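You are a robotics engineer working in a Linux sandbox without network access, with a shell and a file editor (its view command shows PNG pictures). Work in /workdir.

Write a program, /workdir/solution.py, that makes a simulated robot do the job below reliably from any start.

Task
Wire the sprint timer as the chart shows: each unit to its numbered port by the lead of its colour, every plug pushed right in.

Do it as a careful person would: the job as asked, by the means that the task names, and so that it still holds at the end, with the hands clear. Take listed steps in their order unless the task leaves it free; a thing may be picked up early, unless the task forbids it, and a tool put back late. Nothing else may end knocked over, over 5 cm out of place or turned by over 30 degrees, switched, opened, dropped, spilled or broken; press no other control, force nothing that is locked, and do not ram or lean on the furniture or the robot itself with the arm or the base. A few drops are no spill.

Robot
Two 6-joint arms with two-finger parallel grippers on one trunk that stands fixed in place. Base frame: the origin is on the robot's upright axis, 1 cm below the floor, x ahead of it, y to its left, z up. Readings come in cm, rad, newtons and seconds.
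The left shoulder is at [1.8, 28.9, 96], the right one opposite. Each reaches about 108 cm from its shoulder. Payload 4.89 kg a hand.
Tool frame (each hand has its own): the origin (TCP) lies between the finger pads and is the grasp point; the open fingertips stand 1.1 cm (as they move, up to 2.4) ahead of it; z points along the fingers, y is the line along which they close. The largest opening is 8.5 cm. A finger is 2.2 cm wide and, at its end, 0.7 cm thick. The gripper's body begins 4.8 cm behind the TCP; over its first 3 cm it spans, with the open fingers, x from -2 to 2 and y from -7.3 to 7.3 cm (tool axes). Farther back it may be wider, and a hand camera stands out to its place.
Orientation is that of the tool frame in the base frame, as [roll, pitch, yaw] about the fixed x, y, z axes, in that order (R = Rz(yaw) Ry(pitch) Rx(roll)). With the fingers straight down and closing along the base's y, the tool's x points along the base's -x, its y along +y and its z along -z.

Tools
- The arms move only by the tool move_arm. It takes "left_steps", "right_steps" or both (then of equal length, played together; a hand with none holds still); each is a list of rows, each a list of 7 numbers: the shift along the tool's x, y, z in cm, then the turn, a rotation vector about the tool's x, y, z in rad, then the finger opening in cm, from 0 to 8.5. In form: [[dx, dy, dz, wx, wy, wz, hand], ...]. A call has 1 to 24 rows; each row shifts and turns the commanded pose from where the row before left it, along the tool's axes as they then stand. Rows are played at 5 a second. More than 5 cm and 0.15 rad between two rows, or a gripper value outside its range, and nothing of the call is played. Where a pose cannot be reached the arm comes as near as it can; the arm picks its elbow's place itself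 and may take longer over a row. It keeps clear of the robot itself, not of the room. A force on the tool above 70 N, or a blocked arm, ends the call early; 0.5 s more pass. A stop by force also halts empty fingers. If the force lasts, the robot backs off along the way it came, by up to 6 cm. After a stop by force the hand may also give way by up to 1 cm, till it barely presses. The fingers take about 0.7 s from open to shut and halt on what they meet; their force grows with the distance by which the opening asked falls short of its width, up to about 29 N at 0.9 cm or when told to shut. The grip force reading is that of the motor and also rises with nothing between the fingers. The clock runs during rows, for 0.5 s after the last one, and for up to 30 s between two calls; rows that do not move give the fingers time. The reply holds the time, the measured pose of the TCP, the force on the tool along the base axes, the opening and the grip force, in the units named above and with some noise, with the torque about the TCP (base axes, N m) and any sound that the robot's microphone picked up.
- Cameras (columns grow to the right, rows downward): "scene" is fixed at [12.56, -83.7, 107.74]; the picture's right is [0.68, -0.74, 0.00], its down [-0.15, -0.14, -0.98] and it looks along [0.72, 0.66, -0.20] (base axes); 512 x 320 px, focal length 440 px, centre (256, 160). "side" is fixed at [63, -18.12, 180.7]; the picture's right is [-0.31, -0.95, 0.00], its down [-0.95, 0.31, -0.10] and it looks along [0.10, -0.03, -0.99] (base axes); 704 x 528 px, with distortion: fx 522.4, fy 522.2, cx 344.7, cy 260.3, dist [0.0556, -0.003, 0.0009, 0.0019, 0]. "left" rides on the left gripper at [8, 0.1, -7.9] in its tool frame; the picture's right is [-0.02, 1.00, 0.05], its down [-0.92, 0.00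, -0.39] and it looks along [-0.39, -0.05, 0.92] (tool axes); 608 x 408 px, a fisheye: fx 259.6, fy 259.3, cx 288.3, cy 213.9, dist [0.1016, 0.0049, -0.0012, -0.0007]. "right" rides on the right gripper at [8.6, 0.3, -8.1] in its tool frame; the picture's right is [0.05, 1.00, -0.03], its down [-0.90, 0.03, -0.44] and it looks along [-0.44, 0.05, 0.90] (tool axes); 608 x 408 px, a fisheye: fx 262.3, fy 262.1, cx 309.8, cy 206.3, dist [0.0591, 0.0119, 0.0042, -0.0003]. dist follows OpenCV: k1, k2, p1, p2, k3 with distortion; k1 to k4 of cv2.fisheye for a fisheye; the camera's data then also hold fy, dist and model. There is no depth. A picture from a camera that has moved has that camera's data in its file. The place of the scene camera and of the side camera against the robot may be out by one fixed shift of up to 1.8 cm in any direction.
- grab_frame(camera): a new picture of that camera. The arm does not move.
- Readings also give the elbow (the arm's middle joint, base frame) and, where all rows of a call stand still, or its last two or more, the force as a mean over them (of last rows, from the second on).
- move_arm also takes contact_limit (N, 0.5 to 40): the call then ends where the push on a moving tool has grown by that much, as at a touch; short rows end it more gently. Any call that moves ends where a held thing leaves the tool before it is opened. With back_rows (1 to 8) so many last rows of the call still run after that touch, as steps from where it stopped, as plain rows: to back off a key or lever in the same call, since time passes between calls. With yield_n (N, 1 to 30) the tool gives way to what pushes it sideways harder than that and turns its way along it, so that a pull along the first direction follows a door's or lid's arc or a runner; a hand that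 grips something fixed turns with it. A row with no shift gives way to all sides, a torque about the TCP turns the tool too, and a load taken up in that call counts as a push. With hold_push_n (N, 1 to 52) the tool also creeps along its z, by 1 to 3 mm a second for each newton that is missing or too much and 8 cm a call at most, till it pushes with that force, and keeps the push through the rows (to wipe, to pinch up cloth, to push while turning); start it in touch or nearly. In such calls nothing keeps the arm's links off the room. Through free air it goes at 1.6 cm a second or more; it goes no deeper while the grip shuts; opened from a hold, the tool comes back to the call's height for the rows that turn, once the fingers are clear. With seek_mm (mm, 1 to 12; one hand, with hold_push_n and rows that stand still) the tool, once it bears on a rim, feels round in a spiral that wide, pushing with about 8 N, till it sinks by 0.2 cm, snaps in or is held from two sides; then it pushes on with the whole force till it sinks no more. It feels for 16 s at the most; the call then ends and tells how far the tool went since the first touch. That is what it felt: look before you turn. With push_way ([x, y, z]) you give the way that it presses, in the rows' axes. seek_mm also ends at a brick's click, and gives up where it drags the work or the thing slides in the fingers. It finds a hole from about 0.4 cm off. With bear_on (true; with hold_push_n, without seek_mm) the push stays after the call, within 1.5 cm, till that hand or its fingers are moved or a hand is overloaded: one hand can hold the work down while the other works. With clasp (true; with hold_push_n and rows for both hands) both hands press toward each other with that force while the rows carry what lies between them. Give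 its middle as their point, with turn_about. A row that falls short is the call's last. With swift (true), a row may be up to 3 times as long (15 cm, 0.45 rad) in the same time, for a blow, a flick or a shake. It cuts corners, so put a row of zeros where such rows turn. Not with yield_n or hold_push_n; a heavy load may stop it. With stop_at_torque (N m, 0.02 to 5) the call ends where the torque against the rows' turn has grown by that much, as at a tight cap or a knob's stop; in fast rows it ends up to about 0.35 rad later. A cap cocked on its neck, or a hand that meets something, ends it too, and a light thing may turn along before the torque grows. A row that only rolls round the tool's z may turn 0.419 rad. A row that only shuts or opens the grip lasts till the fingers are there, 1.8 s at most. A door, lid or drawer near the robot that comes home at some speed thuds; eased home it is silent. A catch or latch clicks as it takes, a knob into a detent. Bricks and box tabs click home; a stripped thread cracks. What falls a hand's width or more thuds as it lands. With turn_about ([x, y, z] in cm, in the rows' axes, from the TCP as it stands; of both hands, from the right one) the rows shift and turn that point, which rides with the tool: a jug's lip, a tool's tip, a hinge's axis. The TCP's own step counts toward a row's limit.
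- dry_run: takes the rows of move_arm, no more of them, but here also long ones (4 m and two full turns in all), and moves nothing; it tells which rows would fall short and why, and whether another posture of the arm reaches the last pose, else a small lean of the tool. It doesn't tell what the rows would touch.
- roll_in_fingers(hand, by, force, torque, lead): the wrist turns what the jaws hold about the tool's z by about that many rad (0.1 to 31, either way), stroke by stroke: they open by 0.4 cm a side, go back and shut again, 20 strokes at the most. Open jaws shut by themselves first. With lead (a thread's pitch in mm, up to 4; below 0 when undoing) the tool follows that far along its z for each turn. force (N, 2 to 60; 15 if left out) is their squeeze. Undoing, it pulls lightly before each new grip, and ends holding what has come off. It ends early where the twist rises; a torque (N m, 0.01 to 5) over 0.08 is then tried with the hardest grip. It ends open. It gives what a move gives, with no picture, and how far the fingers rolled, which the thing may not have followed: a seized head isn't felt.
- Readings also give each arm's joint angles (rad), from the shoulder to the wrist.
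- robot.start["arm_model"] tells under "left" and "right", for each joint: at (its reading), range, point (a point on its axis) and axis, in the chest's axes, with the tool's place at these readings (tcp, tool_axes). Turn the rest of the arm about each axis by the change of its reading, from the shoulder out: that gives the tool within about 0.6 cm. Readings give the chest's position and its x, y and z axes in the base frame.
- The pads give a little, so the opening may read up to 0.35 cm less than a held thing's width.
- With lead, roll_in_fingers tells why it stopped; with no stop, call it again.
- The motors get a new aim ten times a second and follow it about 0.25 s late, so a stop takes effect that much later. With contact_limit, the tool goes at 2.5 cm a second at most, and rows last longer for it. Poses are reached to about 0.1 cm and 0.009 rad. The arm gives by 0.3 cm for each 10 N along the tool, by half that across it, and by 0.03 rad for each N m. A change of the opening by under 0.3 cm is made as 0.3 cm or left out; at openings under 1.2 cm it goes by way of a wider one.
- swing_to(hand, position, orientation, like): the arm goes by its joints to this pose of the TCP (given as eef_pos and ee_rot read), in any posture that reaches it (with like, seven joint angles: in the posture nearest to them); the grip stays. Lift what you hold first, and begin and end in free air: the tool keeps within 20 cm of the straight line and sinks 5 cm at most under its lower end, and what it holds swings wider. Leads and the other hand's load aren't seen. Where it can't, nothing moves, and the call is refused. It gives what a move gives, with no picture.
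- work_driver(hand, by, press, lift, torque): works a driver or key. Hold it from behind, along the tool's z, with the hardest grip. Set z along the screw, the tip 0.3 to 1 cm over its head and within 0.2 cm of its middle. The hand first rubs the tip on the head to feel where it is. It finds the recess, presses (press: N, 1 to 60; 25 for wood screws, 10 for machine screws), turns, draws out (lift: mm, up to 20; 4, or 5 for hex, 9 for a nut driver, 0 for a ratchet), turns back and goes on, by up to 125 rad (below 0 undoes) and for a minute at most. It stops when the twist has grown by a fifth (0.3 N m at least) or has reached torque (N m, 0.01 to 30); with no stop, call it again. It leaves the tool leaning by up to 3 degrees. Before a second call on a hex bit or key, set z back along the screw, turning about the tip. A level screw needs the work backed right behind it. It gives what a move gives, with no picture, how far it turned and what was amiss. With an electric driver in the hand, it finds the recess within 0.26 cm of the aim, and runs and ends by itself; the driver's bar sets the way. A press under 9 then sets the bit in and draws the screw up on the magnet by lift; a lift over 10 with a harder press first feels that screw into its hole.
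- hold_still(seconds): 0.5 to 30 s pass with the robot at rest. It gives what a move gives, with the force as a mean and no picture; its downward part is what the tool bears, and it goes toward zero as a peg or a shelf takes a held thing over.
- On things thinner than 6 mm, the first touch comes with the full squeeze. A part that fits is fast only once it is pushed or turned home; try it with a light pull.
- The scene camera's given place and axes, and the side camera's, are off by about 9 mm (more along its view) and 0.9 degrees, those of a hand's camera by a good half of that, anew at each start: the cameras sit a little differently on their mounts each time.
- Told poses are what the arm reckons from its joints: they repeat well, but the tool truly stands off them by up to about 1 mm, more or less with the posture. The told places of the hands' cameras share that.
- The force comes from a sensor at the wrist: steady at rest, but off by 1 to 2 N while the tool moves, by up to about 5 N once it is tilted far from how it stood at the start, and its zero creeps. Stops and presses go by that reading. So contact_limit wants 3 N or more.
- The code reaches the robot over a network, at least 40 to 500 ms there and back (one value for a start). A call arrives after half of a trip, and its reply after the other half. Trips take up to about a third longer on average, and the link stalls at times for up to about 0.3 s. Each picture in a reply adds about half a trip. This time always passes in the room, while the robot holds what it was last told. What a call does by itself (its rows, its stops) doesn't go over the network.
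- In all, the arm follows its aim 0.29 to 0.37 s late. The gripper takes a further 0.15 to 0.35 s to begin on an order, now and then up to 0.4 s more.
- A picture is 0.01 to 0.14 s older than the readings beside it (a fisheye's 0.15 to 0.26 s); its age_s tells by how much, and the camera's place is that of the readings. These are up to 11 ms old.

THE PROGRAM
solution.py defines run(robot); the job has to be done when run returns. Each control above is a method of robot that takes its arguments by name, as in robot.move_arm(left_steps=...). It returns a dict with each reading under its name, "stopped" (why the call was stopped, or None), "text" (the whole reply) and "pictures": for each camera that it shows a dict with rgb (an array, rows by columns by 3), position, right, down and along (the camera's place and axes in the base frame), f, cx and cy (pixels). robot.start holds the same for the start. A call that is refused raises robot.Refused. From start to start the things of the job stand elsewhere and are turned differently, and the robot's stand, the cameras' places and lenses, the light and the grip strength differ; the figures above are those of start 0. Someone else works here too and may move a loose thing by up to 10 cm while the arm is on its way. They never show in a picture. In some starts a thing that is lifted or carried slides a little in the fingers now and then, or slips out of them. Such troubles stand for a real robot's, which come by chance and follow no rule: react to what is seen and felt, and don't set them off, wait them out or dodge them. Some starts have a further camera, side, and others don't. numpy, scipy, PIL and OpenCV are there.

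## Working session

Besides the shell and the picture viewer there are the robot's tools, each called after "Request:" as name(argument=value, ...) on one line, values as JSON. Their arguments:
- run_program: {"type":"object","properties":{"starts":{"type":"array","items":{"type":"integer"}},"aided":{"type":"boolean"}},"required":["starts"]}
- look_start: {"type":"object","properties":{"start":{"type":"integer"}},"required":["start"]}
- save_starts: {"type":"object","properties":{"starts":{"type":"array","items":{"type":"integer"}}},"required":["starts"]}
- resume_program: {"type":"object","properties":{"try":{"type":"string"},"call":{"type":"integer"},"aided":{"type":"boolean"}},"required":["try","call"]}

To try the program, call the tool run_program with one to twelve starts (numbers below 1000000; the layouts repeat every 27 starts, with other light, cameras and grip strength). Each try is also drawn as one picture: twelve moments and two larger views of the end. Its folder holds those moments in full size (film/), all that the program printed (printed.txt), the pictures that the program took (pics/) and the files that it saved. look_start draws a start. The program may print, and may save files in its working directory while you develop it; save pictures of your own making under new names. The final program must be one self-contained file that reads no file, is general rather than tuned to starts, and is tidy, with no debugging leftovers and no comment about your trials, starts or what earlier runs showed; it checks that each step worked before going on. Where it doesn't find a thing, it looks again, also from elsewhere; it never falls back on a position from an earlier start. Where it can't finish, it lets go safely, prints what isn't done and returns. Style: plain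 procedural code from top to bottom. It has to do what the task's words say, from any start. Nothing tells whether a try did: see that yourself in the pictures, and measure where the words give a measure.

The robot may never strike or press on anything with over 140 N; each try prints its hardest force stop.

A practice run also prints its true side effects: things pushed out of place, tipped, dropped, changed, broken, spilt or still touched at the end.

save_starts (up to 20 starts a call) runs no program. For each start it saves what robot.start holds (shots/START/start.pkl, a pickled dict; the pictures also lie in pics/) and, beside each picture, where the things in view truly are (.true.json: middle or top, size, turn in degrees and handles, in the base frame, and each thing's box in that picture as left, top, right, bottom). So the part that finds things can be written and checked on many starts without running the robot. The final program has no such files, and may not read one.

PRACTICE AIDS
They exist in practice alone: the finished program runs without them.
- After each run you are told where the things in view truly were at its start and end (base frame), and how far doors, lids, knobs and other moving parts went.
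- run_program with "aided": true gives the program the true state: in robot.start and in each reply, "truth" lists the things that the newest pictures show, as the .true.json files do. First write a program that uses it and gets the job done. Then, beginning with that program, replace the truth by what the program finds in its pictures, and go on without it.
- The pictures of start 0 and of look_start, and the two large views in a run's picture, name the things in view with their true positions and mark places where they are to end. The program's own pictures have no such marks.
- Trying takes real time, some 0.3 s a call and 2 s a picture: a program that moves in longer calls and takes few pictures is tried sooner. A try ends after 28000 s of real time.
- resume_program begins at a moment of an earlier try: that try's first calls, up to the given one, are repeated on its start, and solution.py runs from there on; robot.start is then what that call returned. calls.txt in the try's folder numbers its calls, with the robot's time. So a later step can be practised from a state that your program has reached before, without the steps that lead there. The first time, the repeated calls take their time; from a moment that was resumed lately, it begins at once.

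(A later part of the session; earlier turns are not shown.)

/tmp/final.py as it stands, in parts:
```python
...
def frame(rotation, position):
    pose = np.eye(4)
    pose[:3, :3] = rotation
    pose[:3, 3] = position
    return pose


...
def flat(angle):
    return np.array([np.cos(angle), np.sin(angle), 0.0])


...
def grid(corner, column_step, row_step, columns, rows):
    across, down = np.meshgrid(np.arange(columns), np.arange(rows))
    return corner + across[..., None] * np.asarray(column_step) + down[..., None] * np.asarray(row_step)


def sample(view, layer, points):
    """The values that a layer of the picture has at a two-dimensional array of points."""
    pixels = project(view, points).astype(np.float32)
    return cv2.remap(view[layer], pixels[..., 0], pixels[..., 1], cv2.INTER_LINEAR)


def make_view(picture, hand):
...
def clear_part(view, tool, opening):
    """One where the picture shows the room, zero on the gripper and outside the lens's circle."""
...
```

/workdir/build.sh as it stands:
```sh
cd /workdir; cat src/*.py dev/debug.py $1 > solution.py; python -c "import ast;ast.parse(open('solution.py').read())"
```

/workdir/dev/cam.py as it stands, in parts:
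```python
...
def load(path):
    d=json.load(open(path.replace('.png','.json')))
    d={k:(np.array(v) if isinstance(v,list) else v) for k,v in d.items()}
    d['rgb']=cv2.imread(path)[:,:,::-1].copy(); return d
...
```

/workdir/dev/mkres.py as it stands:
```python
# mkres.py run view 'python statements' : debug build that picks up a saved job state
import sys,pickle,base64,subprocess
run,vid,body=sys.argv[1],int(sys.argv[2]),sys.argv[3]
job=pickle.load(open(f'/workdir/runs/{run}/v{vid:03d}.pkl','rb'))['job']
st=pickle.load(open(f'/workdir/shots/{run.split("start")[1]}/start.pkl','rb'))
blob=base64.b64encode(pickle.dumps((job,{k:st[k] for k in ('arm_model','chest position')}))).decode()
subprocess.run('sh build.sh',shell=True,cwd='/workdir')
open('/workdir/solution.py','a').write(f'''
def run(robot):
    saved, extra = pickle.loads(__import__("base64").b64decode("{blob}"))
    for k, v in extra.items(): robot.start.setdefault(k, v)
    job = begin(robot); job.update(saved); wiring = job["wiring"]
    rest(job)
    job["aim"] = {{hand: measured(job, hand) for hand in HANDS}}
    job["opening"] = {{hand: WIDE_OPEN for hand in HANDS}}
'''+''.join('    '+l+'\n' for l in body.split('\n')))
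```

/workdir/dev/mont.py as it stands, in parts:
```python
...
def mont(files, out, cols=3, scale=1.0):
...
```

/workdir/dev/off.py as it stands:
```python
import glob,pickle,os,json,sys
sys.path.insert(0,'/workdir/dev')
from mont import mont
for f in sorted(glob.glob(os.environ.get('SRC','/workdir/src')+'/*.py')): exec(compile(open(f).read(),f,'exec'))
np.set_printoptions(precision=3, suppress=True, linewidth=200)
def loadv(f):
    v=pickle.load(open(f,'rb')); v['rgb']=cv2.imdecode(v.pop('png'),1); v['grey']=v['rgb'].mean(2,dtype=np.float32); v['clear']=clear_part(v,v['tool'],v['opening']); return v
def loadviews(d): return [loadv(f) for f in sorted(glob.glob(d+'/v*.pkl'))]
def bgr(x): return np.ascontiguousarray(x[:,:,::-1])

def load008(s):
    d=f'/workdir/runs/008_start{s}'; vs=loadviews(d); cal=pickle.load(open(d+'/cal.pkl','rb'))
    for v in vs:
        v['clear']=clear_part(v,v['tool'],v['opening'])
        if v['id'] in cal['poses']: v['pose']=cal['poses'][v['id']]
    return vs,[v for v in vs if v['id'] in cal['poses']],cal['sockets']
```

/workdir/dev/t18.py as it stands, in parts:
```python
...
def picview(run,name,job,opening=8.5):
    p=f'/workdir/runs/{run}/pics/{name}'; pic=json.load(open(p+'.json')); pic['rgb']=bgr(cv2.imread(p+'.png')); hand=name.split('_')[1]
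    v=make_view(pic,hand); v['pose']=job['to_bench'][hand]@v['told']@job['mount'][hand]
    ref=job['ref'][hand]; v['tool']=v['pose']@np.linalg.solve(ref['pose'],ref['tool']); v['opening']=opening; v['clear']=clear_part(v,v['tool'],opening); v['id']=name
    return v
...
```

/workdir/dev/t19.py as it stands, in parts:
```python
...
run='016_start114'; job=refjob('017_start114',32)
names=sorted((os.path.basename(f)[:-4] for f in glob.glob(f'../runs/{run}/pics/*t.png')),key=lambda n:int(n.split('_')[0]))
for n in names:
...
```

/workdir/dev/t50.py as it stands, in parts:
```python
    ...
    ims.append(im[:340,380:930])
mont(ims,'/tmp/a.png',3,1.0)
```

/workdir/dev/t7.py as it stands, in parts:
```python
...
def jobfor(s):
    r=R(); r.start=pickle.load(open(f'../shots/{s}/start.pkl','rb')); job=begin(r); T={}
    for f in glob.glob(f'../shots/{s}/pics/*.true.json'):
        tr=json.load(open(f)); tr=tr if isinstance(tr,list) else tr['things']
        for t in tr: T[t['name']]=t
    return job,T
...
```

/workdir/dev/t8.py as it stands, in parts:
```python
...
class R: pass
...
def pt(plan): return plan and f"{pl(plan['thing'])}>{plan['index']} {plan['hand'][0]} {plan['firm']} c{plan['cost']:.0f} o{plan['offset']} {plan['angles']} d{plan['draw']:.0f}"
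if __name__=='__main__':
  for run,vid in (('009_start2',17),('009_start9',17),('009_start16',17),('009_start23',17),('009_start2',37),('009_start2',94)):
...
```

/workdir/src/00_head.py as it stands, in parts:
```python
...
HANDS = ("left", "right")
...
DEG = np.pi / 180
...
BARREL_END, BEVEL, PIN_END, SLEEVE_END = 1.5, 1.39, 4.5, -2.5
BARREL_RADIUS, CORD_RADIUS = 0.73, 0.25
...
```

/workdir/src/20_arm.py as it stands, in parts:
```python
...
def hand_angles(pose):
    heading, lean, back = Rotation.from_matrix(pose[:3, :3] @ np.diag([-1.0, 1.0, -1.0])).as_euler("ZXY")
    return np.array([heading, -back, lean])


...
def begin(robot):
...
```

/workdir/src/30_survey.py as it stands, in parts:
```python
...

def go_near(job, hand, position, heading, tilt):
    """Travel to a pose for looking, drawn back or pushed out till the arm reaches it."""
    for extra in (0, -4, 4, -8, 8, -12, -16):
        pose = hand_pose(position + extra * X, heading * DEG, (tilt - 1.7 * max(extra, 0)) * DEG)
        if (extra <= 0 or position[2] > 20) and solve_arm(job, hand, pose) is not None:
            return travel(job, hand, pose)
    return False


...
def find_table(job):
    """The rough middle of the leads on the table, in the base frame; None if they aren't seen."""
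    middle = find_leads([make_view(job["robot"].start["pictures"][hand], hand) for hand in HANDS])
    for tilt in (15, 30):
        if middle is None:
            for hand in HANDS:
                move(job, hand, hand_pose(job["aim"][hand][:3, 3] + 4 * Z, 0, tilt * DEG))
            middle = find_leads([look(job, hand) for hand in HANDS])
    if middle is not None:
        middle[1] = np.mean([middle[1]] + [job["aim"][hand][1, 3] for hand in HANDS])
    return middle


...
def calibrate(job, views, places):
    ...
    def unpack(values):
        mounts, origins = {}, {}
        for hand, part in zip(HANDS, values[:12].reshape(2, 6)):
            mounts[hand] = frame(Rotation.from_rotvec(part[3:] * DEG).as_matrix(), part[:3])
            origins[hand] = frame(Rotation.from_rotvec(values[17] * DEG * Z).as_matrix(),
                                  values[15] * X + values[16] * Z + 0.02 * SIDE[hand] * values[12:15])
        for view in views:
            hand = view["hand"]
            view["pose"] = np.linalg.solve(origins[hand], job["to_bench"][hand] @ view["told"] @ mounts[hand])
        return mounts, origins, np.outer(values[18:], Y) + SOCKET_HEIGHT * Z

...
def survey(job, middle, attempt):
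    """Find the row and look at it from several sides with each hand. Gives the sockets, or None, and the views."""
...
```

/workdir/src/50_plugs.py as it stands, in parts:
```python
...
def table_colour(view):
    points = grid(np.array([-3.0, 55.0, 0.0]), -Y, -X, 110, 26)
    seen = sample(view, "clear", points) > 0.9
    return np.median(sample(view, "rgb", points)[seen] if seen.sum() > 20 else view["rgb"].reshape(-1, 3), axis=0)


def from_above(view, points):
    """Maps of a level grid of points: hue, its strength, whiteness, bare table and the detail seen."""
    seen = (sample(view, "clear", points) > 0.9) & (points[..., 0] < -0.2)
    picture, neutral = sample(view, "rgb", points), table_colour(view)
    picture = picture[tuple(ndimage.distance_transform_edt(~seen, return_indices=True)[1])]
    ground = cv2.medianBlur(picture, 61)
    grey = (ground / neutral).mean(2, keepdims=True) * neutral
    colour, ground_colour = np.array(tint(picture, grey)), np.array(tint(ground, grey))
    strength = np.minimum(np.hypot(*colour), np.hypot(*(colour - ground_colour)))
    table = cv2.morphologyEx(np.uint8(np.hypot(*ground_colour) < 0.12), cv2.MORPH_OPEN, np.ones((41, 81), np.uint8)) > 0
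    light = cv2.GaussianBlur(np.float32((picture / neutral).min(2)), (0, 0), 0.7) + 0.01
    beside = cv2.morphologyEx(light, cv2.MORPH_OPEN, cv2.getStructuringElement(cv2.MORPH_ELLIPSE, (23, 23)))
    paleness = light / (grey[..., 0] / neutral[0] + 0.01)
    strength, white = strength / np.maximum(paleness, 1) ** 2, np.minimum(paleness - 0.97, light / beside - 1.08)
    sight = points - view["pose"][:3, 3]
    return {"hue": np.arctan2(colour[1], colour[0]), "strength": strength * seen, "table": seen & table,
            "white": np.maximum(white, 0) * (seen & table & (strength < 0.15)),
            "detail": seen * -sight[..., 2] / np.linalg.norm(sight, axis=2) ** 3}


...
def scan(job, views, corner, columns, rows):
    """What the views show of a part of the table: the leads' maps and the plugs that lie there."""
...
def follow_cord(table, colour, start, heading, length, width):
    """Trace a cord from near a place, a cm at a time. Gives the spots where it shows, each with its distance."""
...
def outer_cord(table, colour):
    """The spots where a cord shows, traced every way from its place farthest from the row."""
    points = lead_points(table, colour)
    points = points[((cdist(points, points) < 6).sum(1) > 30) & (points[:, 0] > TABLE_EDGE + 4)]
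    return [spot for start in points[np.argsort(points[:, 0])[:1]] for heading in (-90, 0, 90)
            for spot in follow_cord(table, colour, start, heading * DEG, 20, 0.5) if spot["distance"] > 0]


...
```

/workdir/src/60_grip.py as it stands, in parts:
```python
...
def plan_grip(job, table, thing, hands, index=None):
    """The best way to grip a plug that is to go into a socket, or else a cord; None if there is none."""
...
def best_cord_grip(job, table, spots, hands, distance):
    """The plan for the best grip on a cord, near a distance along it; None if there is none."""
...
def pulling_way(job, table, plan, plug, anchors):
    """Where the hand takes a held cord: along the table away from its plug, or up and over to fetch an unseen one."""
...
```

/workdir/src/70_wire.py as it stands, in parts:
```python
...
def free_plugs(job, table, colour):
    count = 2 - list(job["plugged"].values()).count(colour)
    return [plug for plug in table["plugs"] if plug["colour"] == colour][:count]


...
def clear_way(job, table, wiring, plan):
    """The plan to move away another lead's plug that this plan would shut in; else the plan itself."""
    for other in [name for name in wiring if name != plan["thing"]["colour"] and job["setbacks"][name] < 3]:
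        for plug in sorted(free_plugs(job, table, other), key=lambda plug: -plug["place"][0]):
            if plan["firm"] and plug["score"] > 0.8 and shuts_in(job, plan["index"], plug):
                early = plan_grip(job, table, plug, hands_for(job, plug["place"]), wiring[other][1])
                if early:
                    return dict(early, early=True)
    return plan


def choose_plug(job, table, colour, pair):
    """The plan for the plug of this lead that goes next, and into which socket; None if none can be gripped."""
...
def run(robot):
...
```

```bash
cd /workdir/dev && cat > rp.py <<'E'
# rebuild the calibration of a final-build run from its pictures
from t8 import *
def replay(run):
    s=int(run.split('start')[1]); rb=R(); rb.start=pickle.load(open(f'../shots/{s}/start.pkl','rb')); job=begin(rb)
    mountof={h:np.linalg.solve(make_view(rb.start['pictures'][h],h)['told'],job['aim'][h]) for h in HANDS}
    names=sorted((os.path.basename(f)[:-4] for f in glob.glob(f'../runs/{run}/pics/*t.png')),key=lambda n:int(n.split('_')[0]))
    names=[n for n in names if int(n.split('_')[0])>0]
    def view(name,opening=8.5):
        p=f'/workdir/runs/{run}/pics/{name}'; pic=json.load(open(p+'.json')); pic['rgb']=bgr(cv2.imread(p+'.png')); hand=name.split('_')[1]
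        v=make_view(pic,hand); v['pose']=job['to_bench'][hand]@v['told']@job['mount'][hand]
        v['tool']=job['to_bench'][hand]@v['told']@mountof[hand]; v['opening']=opening; v['clear']=clear_part(v,v['tool'],opening); v['id']=name
        return v
    cache=f'/tmp/cal_{run}.pkl'
    if os.path.exists(cache): job.update(pickle.load(open(cache,'rb')))
    else:
        g=survey.__globals__; keep={k:g[k] for k in ('look','go_near','park')}; it=iter(names)
        g.update(look=lambda job,hand: view(next(it)),go_near=lambda *a:True,park=lambda *a:None)
        job['sockets'],_=survey(job,find_table(job),0); g.update(keep)
        pickle.dump({k:job[k] for k in ('sockets','to_bench','mount')},open(cache,'wb'))
    def pose(name):
        pic=json.load(open(f'/workdir/runs/{run}/pics/{name}.json')); hand=name.split('_')[1]
        return job['to_bench'][hand]@frame(Rotation.from_matrix(np.array([pic['right'],pic['down'],pic['along']]).T).as_matrix(),pic['position'])@mountof[hand]
    poses={n:pose(n) for n in names}
    ov=[n for n in names[14:] if abs(poses[n][2,3]-25)<0.4 and abs(hand_angles(poses[n])).max()<0.04]
    pairs=list(zip(ov[::2],ov[1::2]))
    def table(pair): return scan(job,[view(n) for n in pair],np.array([0.0,62.0,BARREL_RADIUS]),1240,400)
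    table(pairs[0])
    return job,view,table,pairs,poses
def ortho(l,r):
    pts=grid(np.array([3,48,0.73]),-0.1*Y,-0.1*X,960,380); out=[]
    for v in (l,r): out.append(np.clip(sample(v,'rgb',pts)/table_colour(v)*130,0,255).astype(np.uint8))
    im=bgr(np.hstack([out[0][:,:480],out[1][:,480:]])); cv2.putText(im,l['id'].split('_')[0],(5,370),0,1.4,(0,255,255),3); return im
if __name__=='__main__':
    job,view,table,pairs,poses=replay(sys.argv[1]); a,b=int(sys.argv[4]),int(sys.argv[5]); print(len(pairs),[p[0].split('_')[0] for p in pairs])
    mont([ortho(view(l),view(r)) for l,r in pairs if a<=int(l.split('_')[0])<=b],'/tmp/a.png',int(sys.argv[2]),float(sys.argv[3]))
E
python rp.py 033_start544 4 0.5 0 9999
```

```text
47 ['069', '108', '144', '208', '228', '248', '268', '290', '322', '347', '383', '446', '526', '552', '569', '590', '622', '655', '688', '723', '759', '795', '829', '864', '899', '933', '943', '965', '988', '1008', '1040', '1068', '1147', '1169', '1191', '1212', '1231', '1252', '1273', '1295', '1316', '1337', '1360', '1381', '1402', '1423', '1446']
```

View /tmp/a.png

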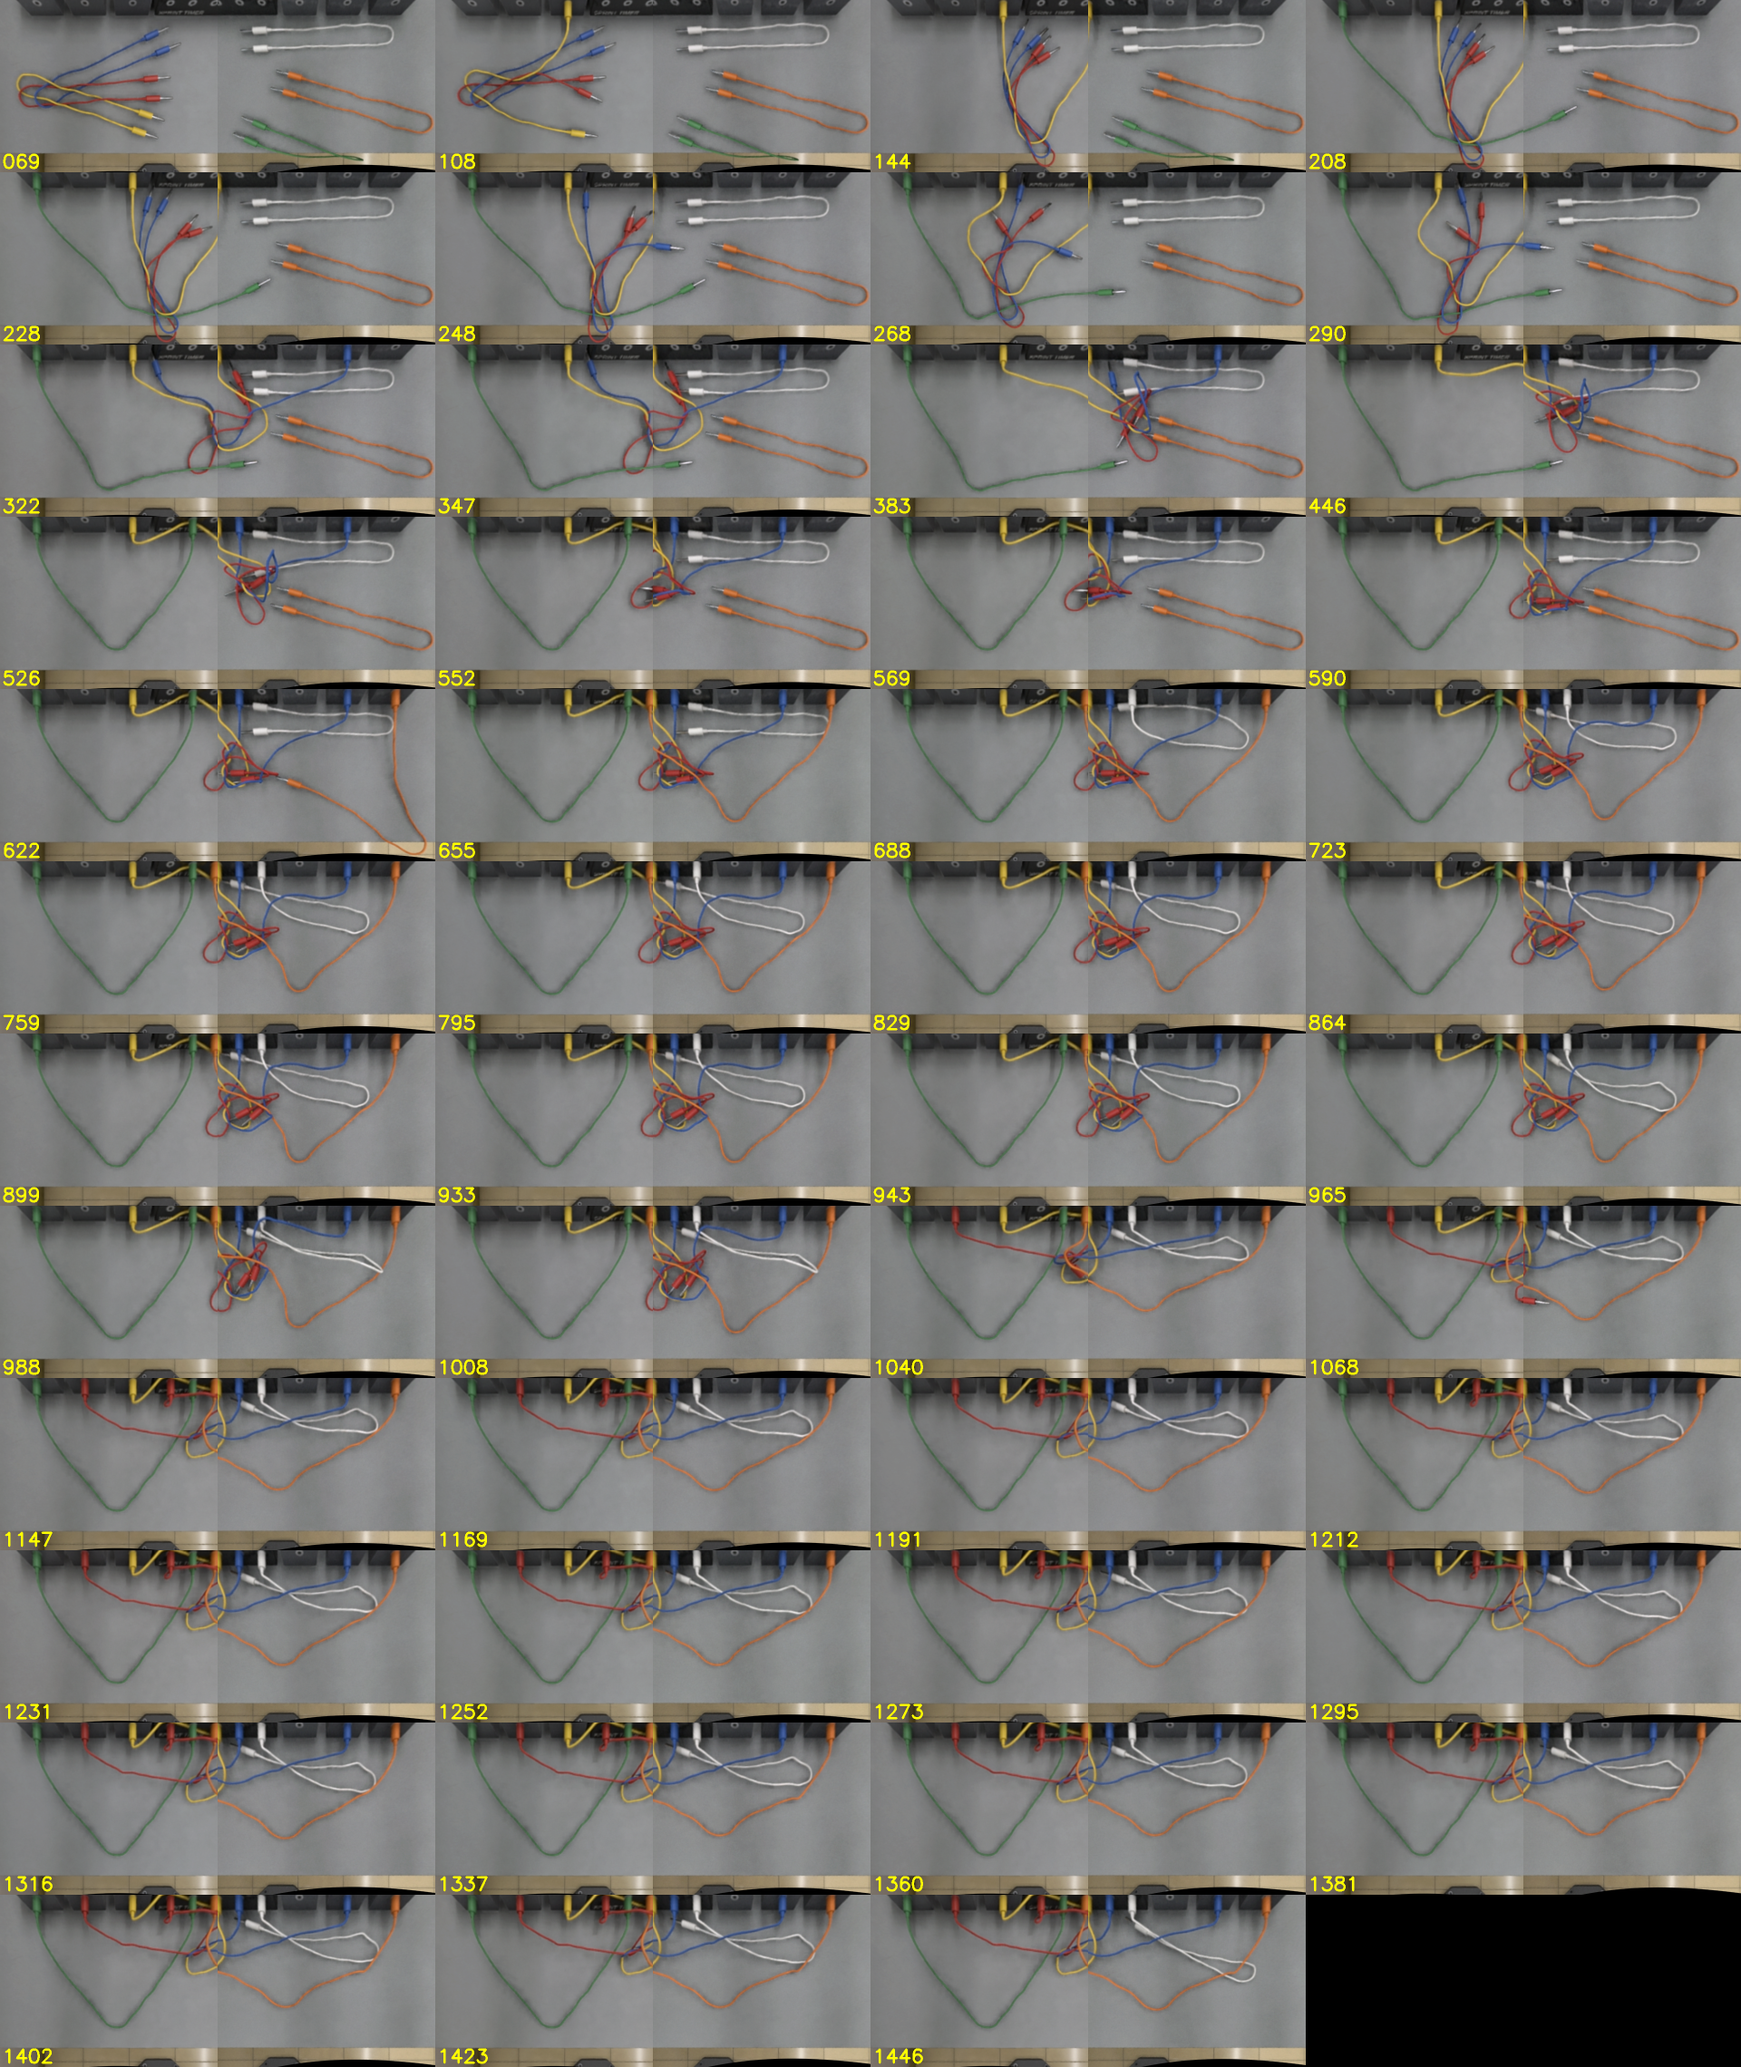

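```bash
cd /workdir/dev && cat > t51.py <<'E'
from rp import *
job,view,table,pairs,poses=replay('033_start544')
P={p[0].split('_')[0]:p for p in pairs}
for n,p in poses.items():
    k=int(n.split('_')[0])
    if 650<k<800 or 1140<k<1235 or k>1400: print(n,p[:3,3].round(1).tolist(),(hand_angles(p)/DEG).round().tolist())
full={i:c for c in W for i in W[c]}
for key,miss_,sb in (('655',(2,3,10,8),0),('688',(2,10,8),0),('723',(2,10,8),1),('759',(2,10,8),2),('1147',(2,),9),('1191',(2,),11),('1402',(2,),22)):
    job['plugged']={i:c for i,c in full.items() if i not in miss_}; job['setbacks']['white']=sb
    t=table(P[key]); fp=free_plugs(job,t,'white'); print(key,[pl(p) for p in t['plugs']],pt(choose_plug(job,t,'white',W['white'])))
    if key=='655':
        for p in fp:
            for i in (2,3): print('    ',pt(plan_grip(job,t,p,HANDS,i)))
        continue
    plug=next((p for p in fp if p['score']>0.7),None)
    anchors=[job['sockets'][3]*Y+BARREL_RADIUS*Z]
    if plug: spots=follow_cord(t,'white',plug["place"] + SLEEVE_END * flat(plug["heading"]),plug['heading']+np.pi,34,0.3)
    else: spots=[s for s in follow_cord(t,'white',anchors[0]-2*X,np.pi,54,3.0) if s['distance']>15]
    print('   ',[(s['distance'],int(s['place'][0]),int(s['place'][1])) for s in spots[::4]])
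    plan=best_cord_grip(job,t,spots,None,3 if plug else 48); print('   ',pt(plan),plan and plan['thing']['distance'])
    plan=plan or best_cord_grip(job,t,outer_cord(t,'white'),None,0); print('   ',pt(plan),np.round(pulling_way(job,t,plan,plug,anchors),1).tolist())
E
python t51.py
```

```text
655_left [-13.9, 18.9, 25.2] [-0.0, -0.0, 0.0]
657_right [-14.0, -18.9, 24.9] [-0.0, 0.0, 0.0]
662_left [-6.6, -3.4, 15.6] [93.0, 0.0, -0.0]
670_left [-7.8, -10.6, 12.1] [-0.0, 12.0, 0.0]
673_left [-7.7, -10.5, 6.5] [-0.0, 12.0, 0.0]
688_left [-14.0, 19.0, 25.0] [0.0, -0.0, 0.0]
690_right [-14.0, -19.0, 24.9] [-0.0, 0.0, 0.0]
695_left [-16.0, 26.0, 27.0] [0.0, -0.0, 0.0]
697_right [-16.0, -25.9, 27.0] [-0.0, 0.0, 0.0]
701_left [-20.0, 15.0, 24.0] [-0.0, 10.0, -0.0]
703_right [-20.0, -14.9, 23.9] [-0.0, 10.0, -0.0]
707_right [-1.8, -32.3, 15.4] [25.0, -0.0, -0.0]
723_left [-14.0, 19.0, 25.0] [-0.0, -0.0, -0.0]
725_right [-14.1, -18.9, 25.0] [0.0, 0.0, 0.0]
729_left [-15.9, 26.0, 27.0] [-0.0, -0.0, -0.0]
731_right [-16.1, -25.9, 27.0] [0.0, 0.0, 0.0]
735_left [-20.0, 15.1, 24.1] [-0.0, 10.0, -0.0]
737_right [-20.1, -14.9, 24.0] [0.0, 10.0, -0.0]
741_left [-4.5, -9.3, 15.4] [58.0, -0.0, 0.0]
759_left [-14.0, 19.0, 25.0] [0.0, 0.0, 0.0]
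761_right [-14.1, -18.9, 25.0] [0.0, 0.0, -0.0]
765_left [-16.0, 26.0, 27.0] [0.0, 0.0, 0.0]
767_right [-16.1, -25.9, 27.0] [0.0, 0.0, -0.0]
771_left [-20.0, 15.0, 24.0] [-0.0, 10.0, 0.0]
773_right [-20.2, -14.9, 24.0] [0.0, 10.0, -0.0]
777_left [-6.8, -11.3, 15.4] [63.0, 0.0, 0.0]
795_left [-14.0, 18.9, 25.0] [0.0, 0.0, 0.0]
797_right [-14.3, -19.0, 25.1] [0.0, -0.0, 0.0]
1143_left [-2.9, 11.5, 11.0] [-0.0, 20.0, 0.0]
1147_left [-13.9, 19.0, 25.0] [-0.0, 0.0, 0.0]
1149_right [-14.0, -19.0, 24.9] [0.0, -0.0, -0.0]
1153_right [-7.6, -17.0, 15.4] [81.0, -0.0, 0.0]
1169_left [-14.0, 19.0, 24.9] [-0.0, 0.0, 0.0]
1171_right [-14.0, -19.1, 24.9] [0.0, 0.0, -0.0]
1175_right [-8.7, -31.8, 15.5] [-87.0, 0.0, -0.0]
1191_left [-14.0, 19.0, 25.0] [-0.0, 0.0, 0.0]
1193_right [-14.0, -19.0, 25.0] [-0.0, 0.0, 0.0]
1197_right [-8.5, -24.5, 15.5] [81.0, -0.0, 0.0]
1212_left [-14.0, 19.0, 25.0] [-0.0, 0.0, 0.0]
1214_right [-14.0, -19.1, 24.9] [0.0, 0.0, -0.0]
1218_right [-3.1, -27.1, 15.4] [60.0, -0.0, 0.0]
1231_left [-14.0, 18.9, 25.0] [-0.0, 0.0, 0.0]
1233_right [-14.0, -19.1, 25.1] [0.0, -0.0, 0.0]
1402_left [-14.1, 18.9, 25.0] [-0.0, 0.0, 0.0]
1404_right [-14.0, -19.1, 25.0] [0.0, -0.0, 0.0]
1408_right [-11.3, -37.8, 15.6] [-86.0, 0.0, -0.0]
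1423_left [-14.1, 18.9, 25.1] [-0.0, 0.0, 0.0]
1425_right [-14.0, -18.9, 25.0] [0.0, 0.0, -0.0]
1430_right [-3.7, -29.9, 15.5] [49.0, -0.0, -0.0]
1446_left [-14.2, 18.8, 25.0] [-0.0, 0.0, 0.0]
1448_right [-14.0, -19.0, 25.0] [-0.0, 0.0, 0.0]
1452_right [-16.1, -40.1, 15.5] [-90.0, -0.0, 0.0]
1467_right [-3.1, -37.2, 10.9] [0.0, 20.0, -1.0]
1488_right [-3.0, -37.1, 11.0] [0.0, 20.0, 0.0]
1507_right [-2.9, -37.1, 11.0] [0.0, 20.0, 0.0]
1511_right [-2.9, -27.6, 11.0] [0.0, 20.0, 0.0]
1516_left [-3.4, -10.8, 10.9] [-0.0, 20.0, 0.0]
1519_left [-3.0, -6.1, 11.1] [0.0, 20.0, 0.0]
1522_left [-3.0, -1.7, 11.1] [0.0, 20.0, 0.0]
1525_left [-3.0, 2.7, 11.1] [0.0, 20.0, 0.0]
1528_left [-3.0, 7.1, 11.1] [0.0, 20.0, 0.0]
1544_left [-3.0, 7.1, 11.0] [0.0, 20.0, -0.0]
1548_left [-3.0, 11.5, 11.0] [0.0, 20.0, -0.0]
1552_left [-1.0, 11.5, 11.0] [0.0, 10.0, 0.0]
1556_left [-3.0, 19.0, 11.0] [0.0, 20.0, -0.0]
1560_left [-3.0, 28.5, 11.0] [0.0, 20.0, -0.0]
1564_left [-3.0, 37.9, 11.1] [0.0, 20.0, 0.0]
655 ['red(-15,-4,90)s0.78', 'red(-17,-7,105)s0.69', 'red(-16,-12,-114)s0.66', 'blue(-17,-8,-78)s0.57', 'white(-6,-9,93)s1.03', 'white(-1,-9,81)s0.80'] white(-6,-9,93)s1.03>3 l True c-20 o-0.3 (0, 12, -15) d-4
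     white(-6,-9,93)s1.03>2 l True c2 o-0.3 (0, 12, -15) d-4
     white(-6,-9,93)s1.03>3 l True c2 o-0.3 (0, 12, -15) d-4
     None
     None
688 ['red(-15,-4,90)s0.79', 'red(-17,-7,105)s0.68', 'red(-16,-12,-114)s0.67', 'blue(-17,-8,-78)s0.58', 'blue(-18,-3,99)s0.56'] None
    [(16, -9, -22), (18, -9, -24), (20, -9, -26), (22, -9, -28), (24, -9, -30), (26, -10, -32), (28, -9, -34), (30, -8, -35), (32, -6, -34), (34, -4, -32), (36, -3, -31), (38, -3, -29), (44, -1, -23), (46, 0, -21), (48, 0, -19), (50, 0, -17), (52, 0, -15)]
    white(-7,-35,21)s0.00>None r False c21 o0.0 (0, 0, 0) d-4 31
    white(-7,-35,21)s0.00>None r False c21 o0.0 (0, 0, 0) d-4 [[-7.1, -35.0, 6.6], [-9.2, -10.5, 25.7], [-12.2, -30.5, 10.7]]
723 ['red(-15,-7,-93)s0.80', 'red(-12,-12,-84)s0.64', 'blue(-17,-9,-57)s0.67'] None
    [(16, -9, -21), (18, -9, -23), (20, -9, -25), (22, -9, -27), (24, -9, -29), (26, -10, -31), (28, -9, -32), (30, -7, -33), (32, -5, -32), (34, -5, -30), (36, -4, -28), (40, -4, -24), (42, -4, -22), (46, -4, -18), (48, -4, -16), (51, -4, -13), (53, -4, -11)]
    white(-6,-33,31)s0.00>None r False c21 o0.0 (0, 0, 0) d-0 31
    white(-6,-33,31)s0.00>None r False c21 o0.0 (0, 0, 0) d-0 [[-6.3, -33.1, 6.6], [-9.2, -10.5, 25.7], [-12.2, -30.5, 10.7]]
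759 ['red(-15,-8,-93)s0.80', 'red(-12,-12,-90)s0.69', 'blue(-16,-9,-60)s0.66'] None
    [(16, -6, -23), (18, -6, -25), (20, -7, -27), (22, -7, -29), (24, -8, -30), (26, -8, -32), (28, -10, -33), (30, -12, -31), (32, -12, -29), (34, -12, -27), (36, -11, -25), (38, -11, -24), (40, -10, -22), (42, -10, -20), (44, -10, -18), (46, -9, -16), (48, -8, -14), (50, -7, -12), (52, -6, -11)]
    white(-8,-15,60)s0.00>None l False c11 o0.0 (0, 0, 0) d-4 48
    white(-8,-15,60)s0.00>None l False c11 o0.0 (0, 0, 0) d-4 [[-8.5, -14.5, 6.6], [-14.0, -10.5, 25.7], [-17.0, 9.5, 10.7]]
1147 ['orange(-5,2,-21)s0.61', 'white(-4,-8,66)s0.78', 'white(-5,-14,-129)s0.61', 'white(-7,-18,66)s0.56'] None
    [(1, -5, -11), (3, -5, -13), (5, -6, -15), (8, -7, -18), (10, -7, -19), (12, -8, -21), (14, -8, -23), (16, -8, -25), (18, -8, -27), (20, -8, -29), (22, -8, -31), (24, -8, -33), (26, -7, -35), (28, -5, -34), (30, -4, -32), (32, -3, -30)]
    white(-8,-23,81)s0.00>None r False c18 o0.0 (0, 0, 0) d-0 13
    white(-8,-23,81)s0.00>None r False c18 o0.0 (0, 0, 0) d-0 [[-8.4, -22.9, 3.6], [-21.7, -31.5, 3.6]]
1191 ['orange(-8,3,12)s0.58', 'orange(-6,2,-12)s0.56', 'orange(-10,2,-168)s0.55', 'white(-4,-8,66)s0.76', 'white(-6,-15,-126)s0.58'] None
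    [(1, -5, -11), (3, -5, -13), (5, -5, -15), (7, -6, -16), (9, -7, -18), (11, -8, -20), (13, -8, -22), (15, -9, -24), (17, -9, -26), (19, -9, -28), (21, -9, -30), (23, -9, -32), (26, -8, -34), (28, -6, -34), (30, -5, -33), (32, -4, -31)]
    white(-9,-23,76)s0.00>None r False c18 o0.0 (0, 0, 0) d-0 13
    white(-9,-23,76)s0.00>None r False c18 o0.0 (0, 0, 0) d-0 [[-8.7, -22.5, 3.6], [-21.6, -31.0, 3.6]]
1402 ['orange(-10,2,-168)s0.57', 'yellow(-8,-2,-165)s0.57', 'white(-4,-8,69)s0.96', 'white(-6,-14,-132)s0.63', 'white(-7,-17,51)s0.56'] None
    [(1, -5, -11), (3, -5, -13), (5, -6, -15), (7, -7, -16), (9, -8, -18), (11, -9, -20), (13, -9, -22), (15, -10, -23), (17, -11, -25), (19, -11, -27), (21, -11, -29), (23, -11, -31), (25, -11, -33), (30, -7, -34), (32, -6, -32)]
    white(-9,-20,69)s0.00>None r False c17 o0.0 (0, 0, 0) d-4 11
    white(-9,-20,69)s0.00>None r False c17 o0.0 (0, 0, 0) d-4 [[-9.1, -20.2, 3.6], [-20.7, -28.5, 3.6]]
```

```bash
cd /workdir && ls runs/033_start544/pics | grep -E '^11[4-9]' | tr '\n' ' '; grep -n grab_frame runs/033_start544/calls.txt | wc -l;  python - <<'E'
import glob,os
L=[l.split() for l in open('/workdir/runs/033_start544/calls.txt')]
names=sorted((os.path.basename(f)[:-4] for f in glob.glob('/workdir/runs/033_start544/pics/*t.png')),key=lambda n:int(n.split('_')[0]))
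names=[n for n in names if int(n.split('_')[0])>0]; it=iter(names); print(len(names))
out=[];last=0
for l in L:
    t=float(l[1])
    if l[3]=='grab_frame':
        n=next(it)
        if 700<int(n.split('_')[0])<800 or 1145<int(n.split('_')[0])<1235: print(' '.join(out),'-> call',l[0],n)
        out=[]
    else: out.append(f'{l[3][0]}{t-last:.1f}')
    last=t
E
```

```text
1143_left.json 1143_left.png 1147_left.json 1147_left.png 1149_right.json 1149_right.png 1153_right.json 1153_right.png 115_left.json 115_left.png 1169_left.json 1169_left.png 1171_right.json 1171_right.png 1175_right.json 1175_right.png 1191_left.json 1191_left.png 1193_right.json 1193_right.png 1197_right.json 1197_right.png 242
242
m7.7 m1.8 h1.1 -> call 640 701_left
h1.2 -> call 642 703_right
m23.7 m2.6 h1.1 -> call 646 707_right
m5.4 m4.7 m2.4 m1.5 m2.3 m12.5 m10.9 m3.8 m1.3 m2.0 m4.5 m8.2 m2.8 h1.1 -> call 661 723_left
h1.2 -> call 663 725_right
m4.0 m4.0 h1.1 -> call 667 729_left
h1.3 -> call 669 731_right
m4.0 m5.8 h1.2 -> call 673 735_left
h1.2 -> call 675 737_right
m20.8 m2.7 h1.2 -> call 679 741_left
m6.2 m4.7 m1.0 m2.5 m1.4 m1.1 m1.8 m1.4 m1.0 m1.3 m2.0 m4.4 m16.4 m1.0 m2.8 h1.1 -> call 696 759_left
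h1.2 -> call 698 761_right
m6.4 m1.7 h1.2 -> call 702 765_left
h1.2 -> call 704 767_right
m7.9 m1.8 h1.1 -> call 708 771_left
h1.2 -> call 710 773_right
m8.6 m13.4 h1.2 -> call 714 777_left
m5.1 m4.8 m0.9 m2.4 m1.5 m1.2 m1.8 m1.2 m0.9 m1.6 m1.9 m4.4 m16.7 m0.9 m3.7 h1.1 -> call 731 795_left
h1.2 -> call 733 797_right
m9.4 m2.7 h1.2 -> call 1076 1147_left
h1.3 -> call 1078 1149_right
m20.1 m3.3 h1.2 -> call 1082 1153_right
m4.8 m4.7 m2.4 m1.5 m1.2 m1.7 m1.3 m0.9 m1.4 m2.0 m4.4 m6.5 m2.8 h1.1 -> call 1097 1169_left
h1.2 -> call 1099 1171_right
m8.8 m7.7 h1.2 -> call 1103 1175_right
m6.6 m4.8 m0.9 m2.4 m1.6 m1.2 m1.7 m1.3 m0.9 m1.6 m1.9 m4.6 m6.6 m2.7 h1.2 -> call 1119 1191_left
h1.3 -> call 1121 1193_right
m9.5 m5.9 h1.1 -> call 1125 1197_right
m3.4 m4.7 m2.4 m1.8 m1.1 m1.8 m1.4 m0.9 m1.4 m2.0 m4.3 m7.1 m2.8 h1.1 -> call 1140 1212_left
h1.2 -> call 1142 1214_right
m9.5 m7.6 h1.1 -> call 1146 1218_right
m5.0 m4.7 m0.9 m2.4 m1.5 m1.6 m2.0 m4.7 m9.0 m2.8 h1.2 -> call 1158 1231_left
h1.2 -> call 1160 1233_right
```

```bash
cd /workdir/dev && cat > t52.py <<'E'
from rp import *
job,view,table,pairs,poses=replay('033_start544')
full={i:c for c in W for i in W[c]}
job['plugged']={i:c for i,c in full.items() if i!=2}; job['home']=set(job['plugged']); job['setbacks']['white']=1; job['wiring']=W
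os.makedirs('/workdir/states/x_start544',exist_ok=True)
pickle.dump({'job':{k:v for k,v in job.items() if k not in('robot','reply')}},open('/workdir/states/x_start544/v001.pkl','wb'))
E
python t52.py && cd .. && python dev/mkres.py ../states/x_start544 1 'for _ in range(3):
    table = overview(job, 0)
    stuck = [plug for plug in free_plugs(job, table, "white") if plug["score"] > 0.7]
    pull_cord(job, table, "white", stuck[0] if stuck else None)' && tail -5 solution.py | cut -c1-150
```

```text
    job["opening"] = {hand: WIDE_OPEN for hand in HANDS}
    for _ in range(3):
        table = overview(job, 0)
        stuck = [plug for plug in free_plugs(job, table, "white") if plug["score"] > 0.7]
        pull_cord(job, table, "white", stuck[0] if stuck else None)
```

Request:
resume_program(try="033_start544", call=1078)

```text
start 544: the program ran to its end; ended at 3093 s after 61 calls; force stops 0; side effects: none; picture: runs/035_start544/film.png
truly, at the start (base frame, cm): green lead middle [51.1, -9.7, 72.3]; green plug middle [50.9, 7.3, 75.2], turned -14.0 degrees; green plug middle [54.9, 6.3, 75.2], turned -12.0 degrees; red lead middle [52.8, 46.0, 75.0]; red plug middle [55.6, 28.6, 75.2], turned -166.0 degrees; red plug middle [59.8, 30.1, 75.2], turned -162.0 degrees; yellow lead middle [51.4, 46.9, 75.1]; yellow plug middle [47.5, 30.0, 75.2], turned 173.0 degrees; yellow plug middle [51.5, 29.4, 75.2], turned 174.0 degrees; white lead middle [77.6, -6.5, 74.8]; white plug middle [71.0, 9.6, 75.2], turned 16.0 degrees; white plug middle [74.9, 10.7, 75.2], turned 16.0 degrees; blue lead middle [57.6, 44.4, 74.9]; blue plug middle [66.6, 29.0, 75.2], turned -146.0 degrees; blue plug middle [69.5, 32.2, 75.2], turned -142.0 degrees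; orange lead middle [63.7, -17.6, 74.8]
truly, at the end (base frame, cm): green lead middle [56.3, 38.1, 76.2]; green plug middle [67.9, 56.5, 78.5], turned -115.0 degrees; green plug middle [74.3, 26.3, 78.5], turned -78.0 degrees; red lead middle [67.2, 29.0, 77.7]; red plug middle [73.7, 30.7, 78.5], turned -77.0 degrees; red plug middle [70.0, 47.3, 78.5], turned 103.0 degrees; yellow lead middle [69.4, 23.3, 77.6]; yellow plug middle [76.5, 17.8, 78.5], turned -78.0 degrees; yellow plug middle [72.1, 38.0, 78.5], turned -77.0 degrees; white lead middle [75.1, -4.1, 75.7]; white plug middle [78.4, 9.2, 78.5], turned -77.0 degrees; white plug middle [75.1, 13.3, 75.2], turned -11.0 degrees; blue lead middle [70.0, 11.2, 77.0]; blue plug middle [82.2, -7.4, 78.5], turned -78.0 degrees; blue plug middle [77.5, 13.5, 78.5], turned -79.0 degrees; orange lead middle [66.0, 2.5, 76.7]
```

```bash
cd /workdir && cat src/*.py > solution.py; grep -v -E 'travel|look' runs/035_start544/log.txt | cut -c1-260
```

```text
CORD white(-9,-23,81)s0.00>None r shift c18 o0.0 (0,0,0) d-0
CORD white(-9,-20,81)s0.00>None r shift c15 o0.0 (0,0,0) d-4
   mv r ok take 6 miss=0.15 t=2973.8 p=[-8.65, -20.33, 2.76] a=[80.9, -0.1, -0.0] F=[-0.7, -2.4, 3.5] w=2.24 g=0.1  
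   mv r ok grip  miss=0.05 t=2975.3 p=[-8.66, -20.33, 2.65] a=[80.9, -0.1, -0.0] F=[-0.6, -0.9, 1.5] w=0.03 g=38.7  
TAKE w0.03
   mv r ok grip  miss=0.06 t=2976.7 p=[-8.66, -20.33, 2.65] a=[80.9, -0.1, -0.0] F=[-1.0, -1.0, 0.6] w=3.04 g=0.0  
   mv r ok let_go 16.0 miss=0.06 t=2978.7 p=[-8.66, -20.35, 5.66] a=[80.9, -0.1, -0.0] F=[-0.7, -1.5, -0.4] w=3.04 g=0.1  
   mv r ok let_go 5 miss=0.09 t=2983.4 p=[-8.71, -20.37, 15.53] a=[80.9, -0.1, -0.0] F=[-0.1, -1.2, 0.0] w=3.04 g=0.0  
CORD white(-9,-27,-89)s0.00>None r shift c20 o0.0 (0,0,0) d-0
CORD white(-10,-29,-89)s0.00>None r shift c14 o0.0 (0,0,0) d-4
   mv r ok take 6 miss=0.08 t=3022.8 p=[-9.55, -29.49, 2.59] a=[-88.9, -0.3, -0.2] F=[-0.1, -1.0, 0.5] w=2.24 g=0.1  
   mv r ok grip  miss=0.06 t=3024.2 p=[-9.56, -29.49, 2.6] a=[-88.9, 0.1, 0.1] F=[-0.2, -1.4, 0.2] w=0.26 g=38.8  
TAKE w0.26
   mv r ok drag 8.5 miss=0.09 t=3025.4 p=[-9.56, -29.46, 3.54] a=[-88.9, 0.1, 0.1] F=[-0.2, -0.7, -0.6] w=0.26 g=38.6  
   mv r NO drag 8.5 miss=16.37 t=3027.2 p=[-11.0, -30.0, 3.6] a=[-88.8, -0.3, 0.3] F=[1.1, 4.1, 0.1] w=0.26 g=38.8 and): the force on the tool changed by as much as was asked; the commanded pose now lies on the row's lin 
   mv r ok ease 16.0 miss=0.28 t=3028.6 p=[-9.52, -29.76, 3.58] a=[-88.9, -0.0, -0.1] F=[-0.8, -0.9, -0.2] w=0.26 g=39.1  
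   mv r ok set_down 5 miss=0.28 t=3029.5 p=[-9.55, -29.75, 3.14] a=[-88.9, -0.0, -0.1] F=[-0.2, -1.8, 0.4] w=0.26 g=39.0  
   mv r ok grip  miss=0.28 t=3031.1 p=[-9.55, -29.75, 3.15] a=[-88.9, -0.0, -0.1] F=[-0.3, -1.4, 0.4] w=3.04 g=0.0  
   mv r ok let_go 16.0 miss=0.25 t=3033.0 p=[-9.55, -29.74, 6.15] a=[-88.9, -0.0, -0.1] F=[-0.3, -1.2, 0.0] w=3.04 g=0.1  
   mv r ok let_go 5 miss=0.22 t=3037.5 p=[-9.48, -29.69, 15.42] a=[-88.9, -0.0, -0.1] F=[-0.7, -0.6, 0.1] w=3.04 g=0.1  
CORD white(-9,-30,86)s0.00>None r shift c22 o0.0 (0,0,0) d-0
CORD white(-9,-30,86)s0.00>None r shift c18 o0.0 (0,0,0) d-0
   mv r ok settle  miss=0.09 t=3075.9 p=[-9.46, -29.69, 5.62] a=[86.0, 0.3, 0.3] F=[-0.3, -0.4, 0.3] w=3.01 g=0.2  
   mv r ok take 6 miss=0.09 t=3078.2 p=[-9.47, -29.65, 2.55] a=[86.0, 0.3, 0.3] F=[-0.9, -0.3, 0.8] w=3.01 g=0.1  
   mv r ok grip  miss=0.09 t=3079.8 p=[-9.47, -29.65, 2.56] a=[86.0, 0.3, 0.3] F=[-0.9, -0.3, 0.6] w=0.26 g=38.6  
TAKE w0.26
   mv r ok drag 8.5 miss=0.09 t=3080.9 p=[-9.46, -29.66, 3.55] a=[86.0, 0.3, 0.3] F=[-0.2, -0.5, -0.5] w=0.26 g=38.9  
   mv r NO drag 8.5 miss=16.52 t=3082.7 p=[-10.81, -30.08, 3.64] a=[86.1, 0.7, 0.0] F=[1.1, 4.6, 0.5] w=0.26 g=38.5 and): the force on the tool changed by as much as was asked; the commanded pose now lies on the row's lin 
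   mv r ok ease 16.0 miss=0.31 t=3084.0 p=[-9.49, -29.98, 3.6] a=[86.1, -0.0, 0.0] F=[-0.7, -0.9, 0.2] w=0.26 g=39.0  
   mv r ok set_down 5 miss=0.05 t=3084.9 p=[-9.51, -29.96, 3.15] a=[86.1, -0.0, 0.0] F=[-0.5, -0.5, 0.4] w=0.26 g=39.2  
   mv r ok grip  miss=0.05 t=3086.3 p=[-9.51, -29.96, 3.16] a=[86.1, -0.0, 0.0] F=[-0.7, -0.7, 0.3] w=3.04 g=0.0  
   mv r ok let_go 16.0 miss=0.05 t=3088.3 p=[-9.48, -29.97, 6.15] a=[86.1, -0.0, 0.0] F=[-0.3, -0.9, -0.3] w=3.04 g=0.0  
   mv r ok let_go 5 miss=0.03 t=3092.8 p=[-9.52, -29.98, 15.5] a=[86.1, -0.0, 0.0] F=[-0.3, 0.1, -0.7] w=3.04 g=0.0  
```

```bash
cd /workdir/dev && cat > t53.py <<'E'
from rp import *
job,view,table,pairs,poses=replay('033_start544')
P={p[0].split('_')[0]:p for p in pairs}
job['plugged']={i:c for c in W for i in W[c] if i!=2}
t=table(P['1147']); plug=free_plugs(job,t,'white')[0]
spots=follow_cord(t,'white',plug["place"] + SLEEVE_END * flat(plug["heading"]),plug['heading']+np.pi,54,0.3)
ims=[]
for n in ('1149_right','1153_right'):
    v=view(n); pts=grid(np.array([3,0,0.73]),-0.05*Y,-0.05*X,800,360); im=bgr(sample(v,'rgb',pts))
    if n=='1149_right':
        for s in spots[::6]: c=(int(-s['place'][1]/0.05),int((3-s['place'][0])/0.05)); cv2.circle(im,c,2,(0,0,255),-1); cv2.putText(im,str(s['distance']),(c[0]-8,c[1]+22),0,0.45,(0,0,255),1)
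    ims.append(im)
cv2.imwrite('/tmp/a.png',np.hstack(ims))
E
python t53.py
```

```text
(no output)
```

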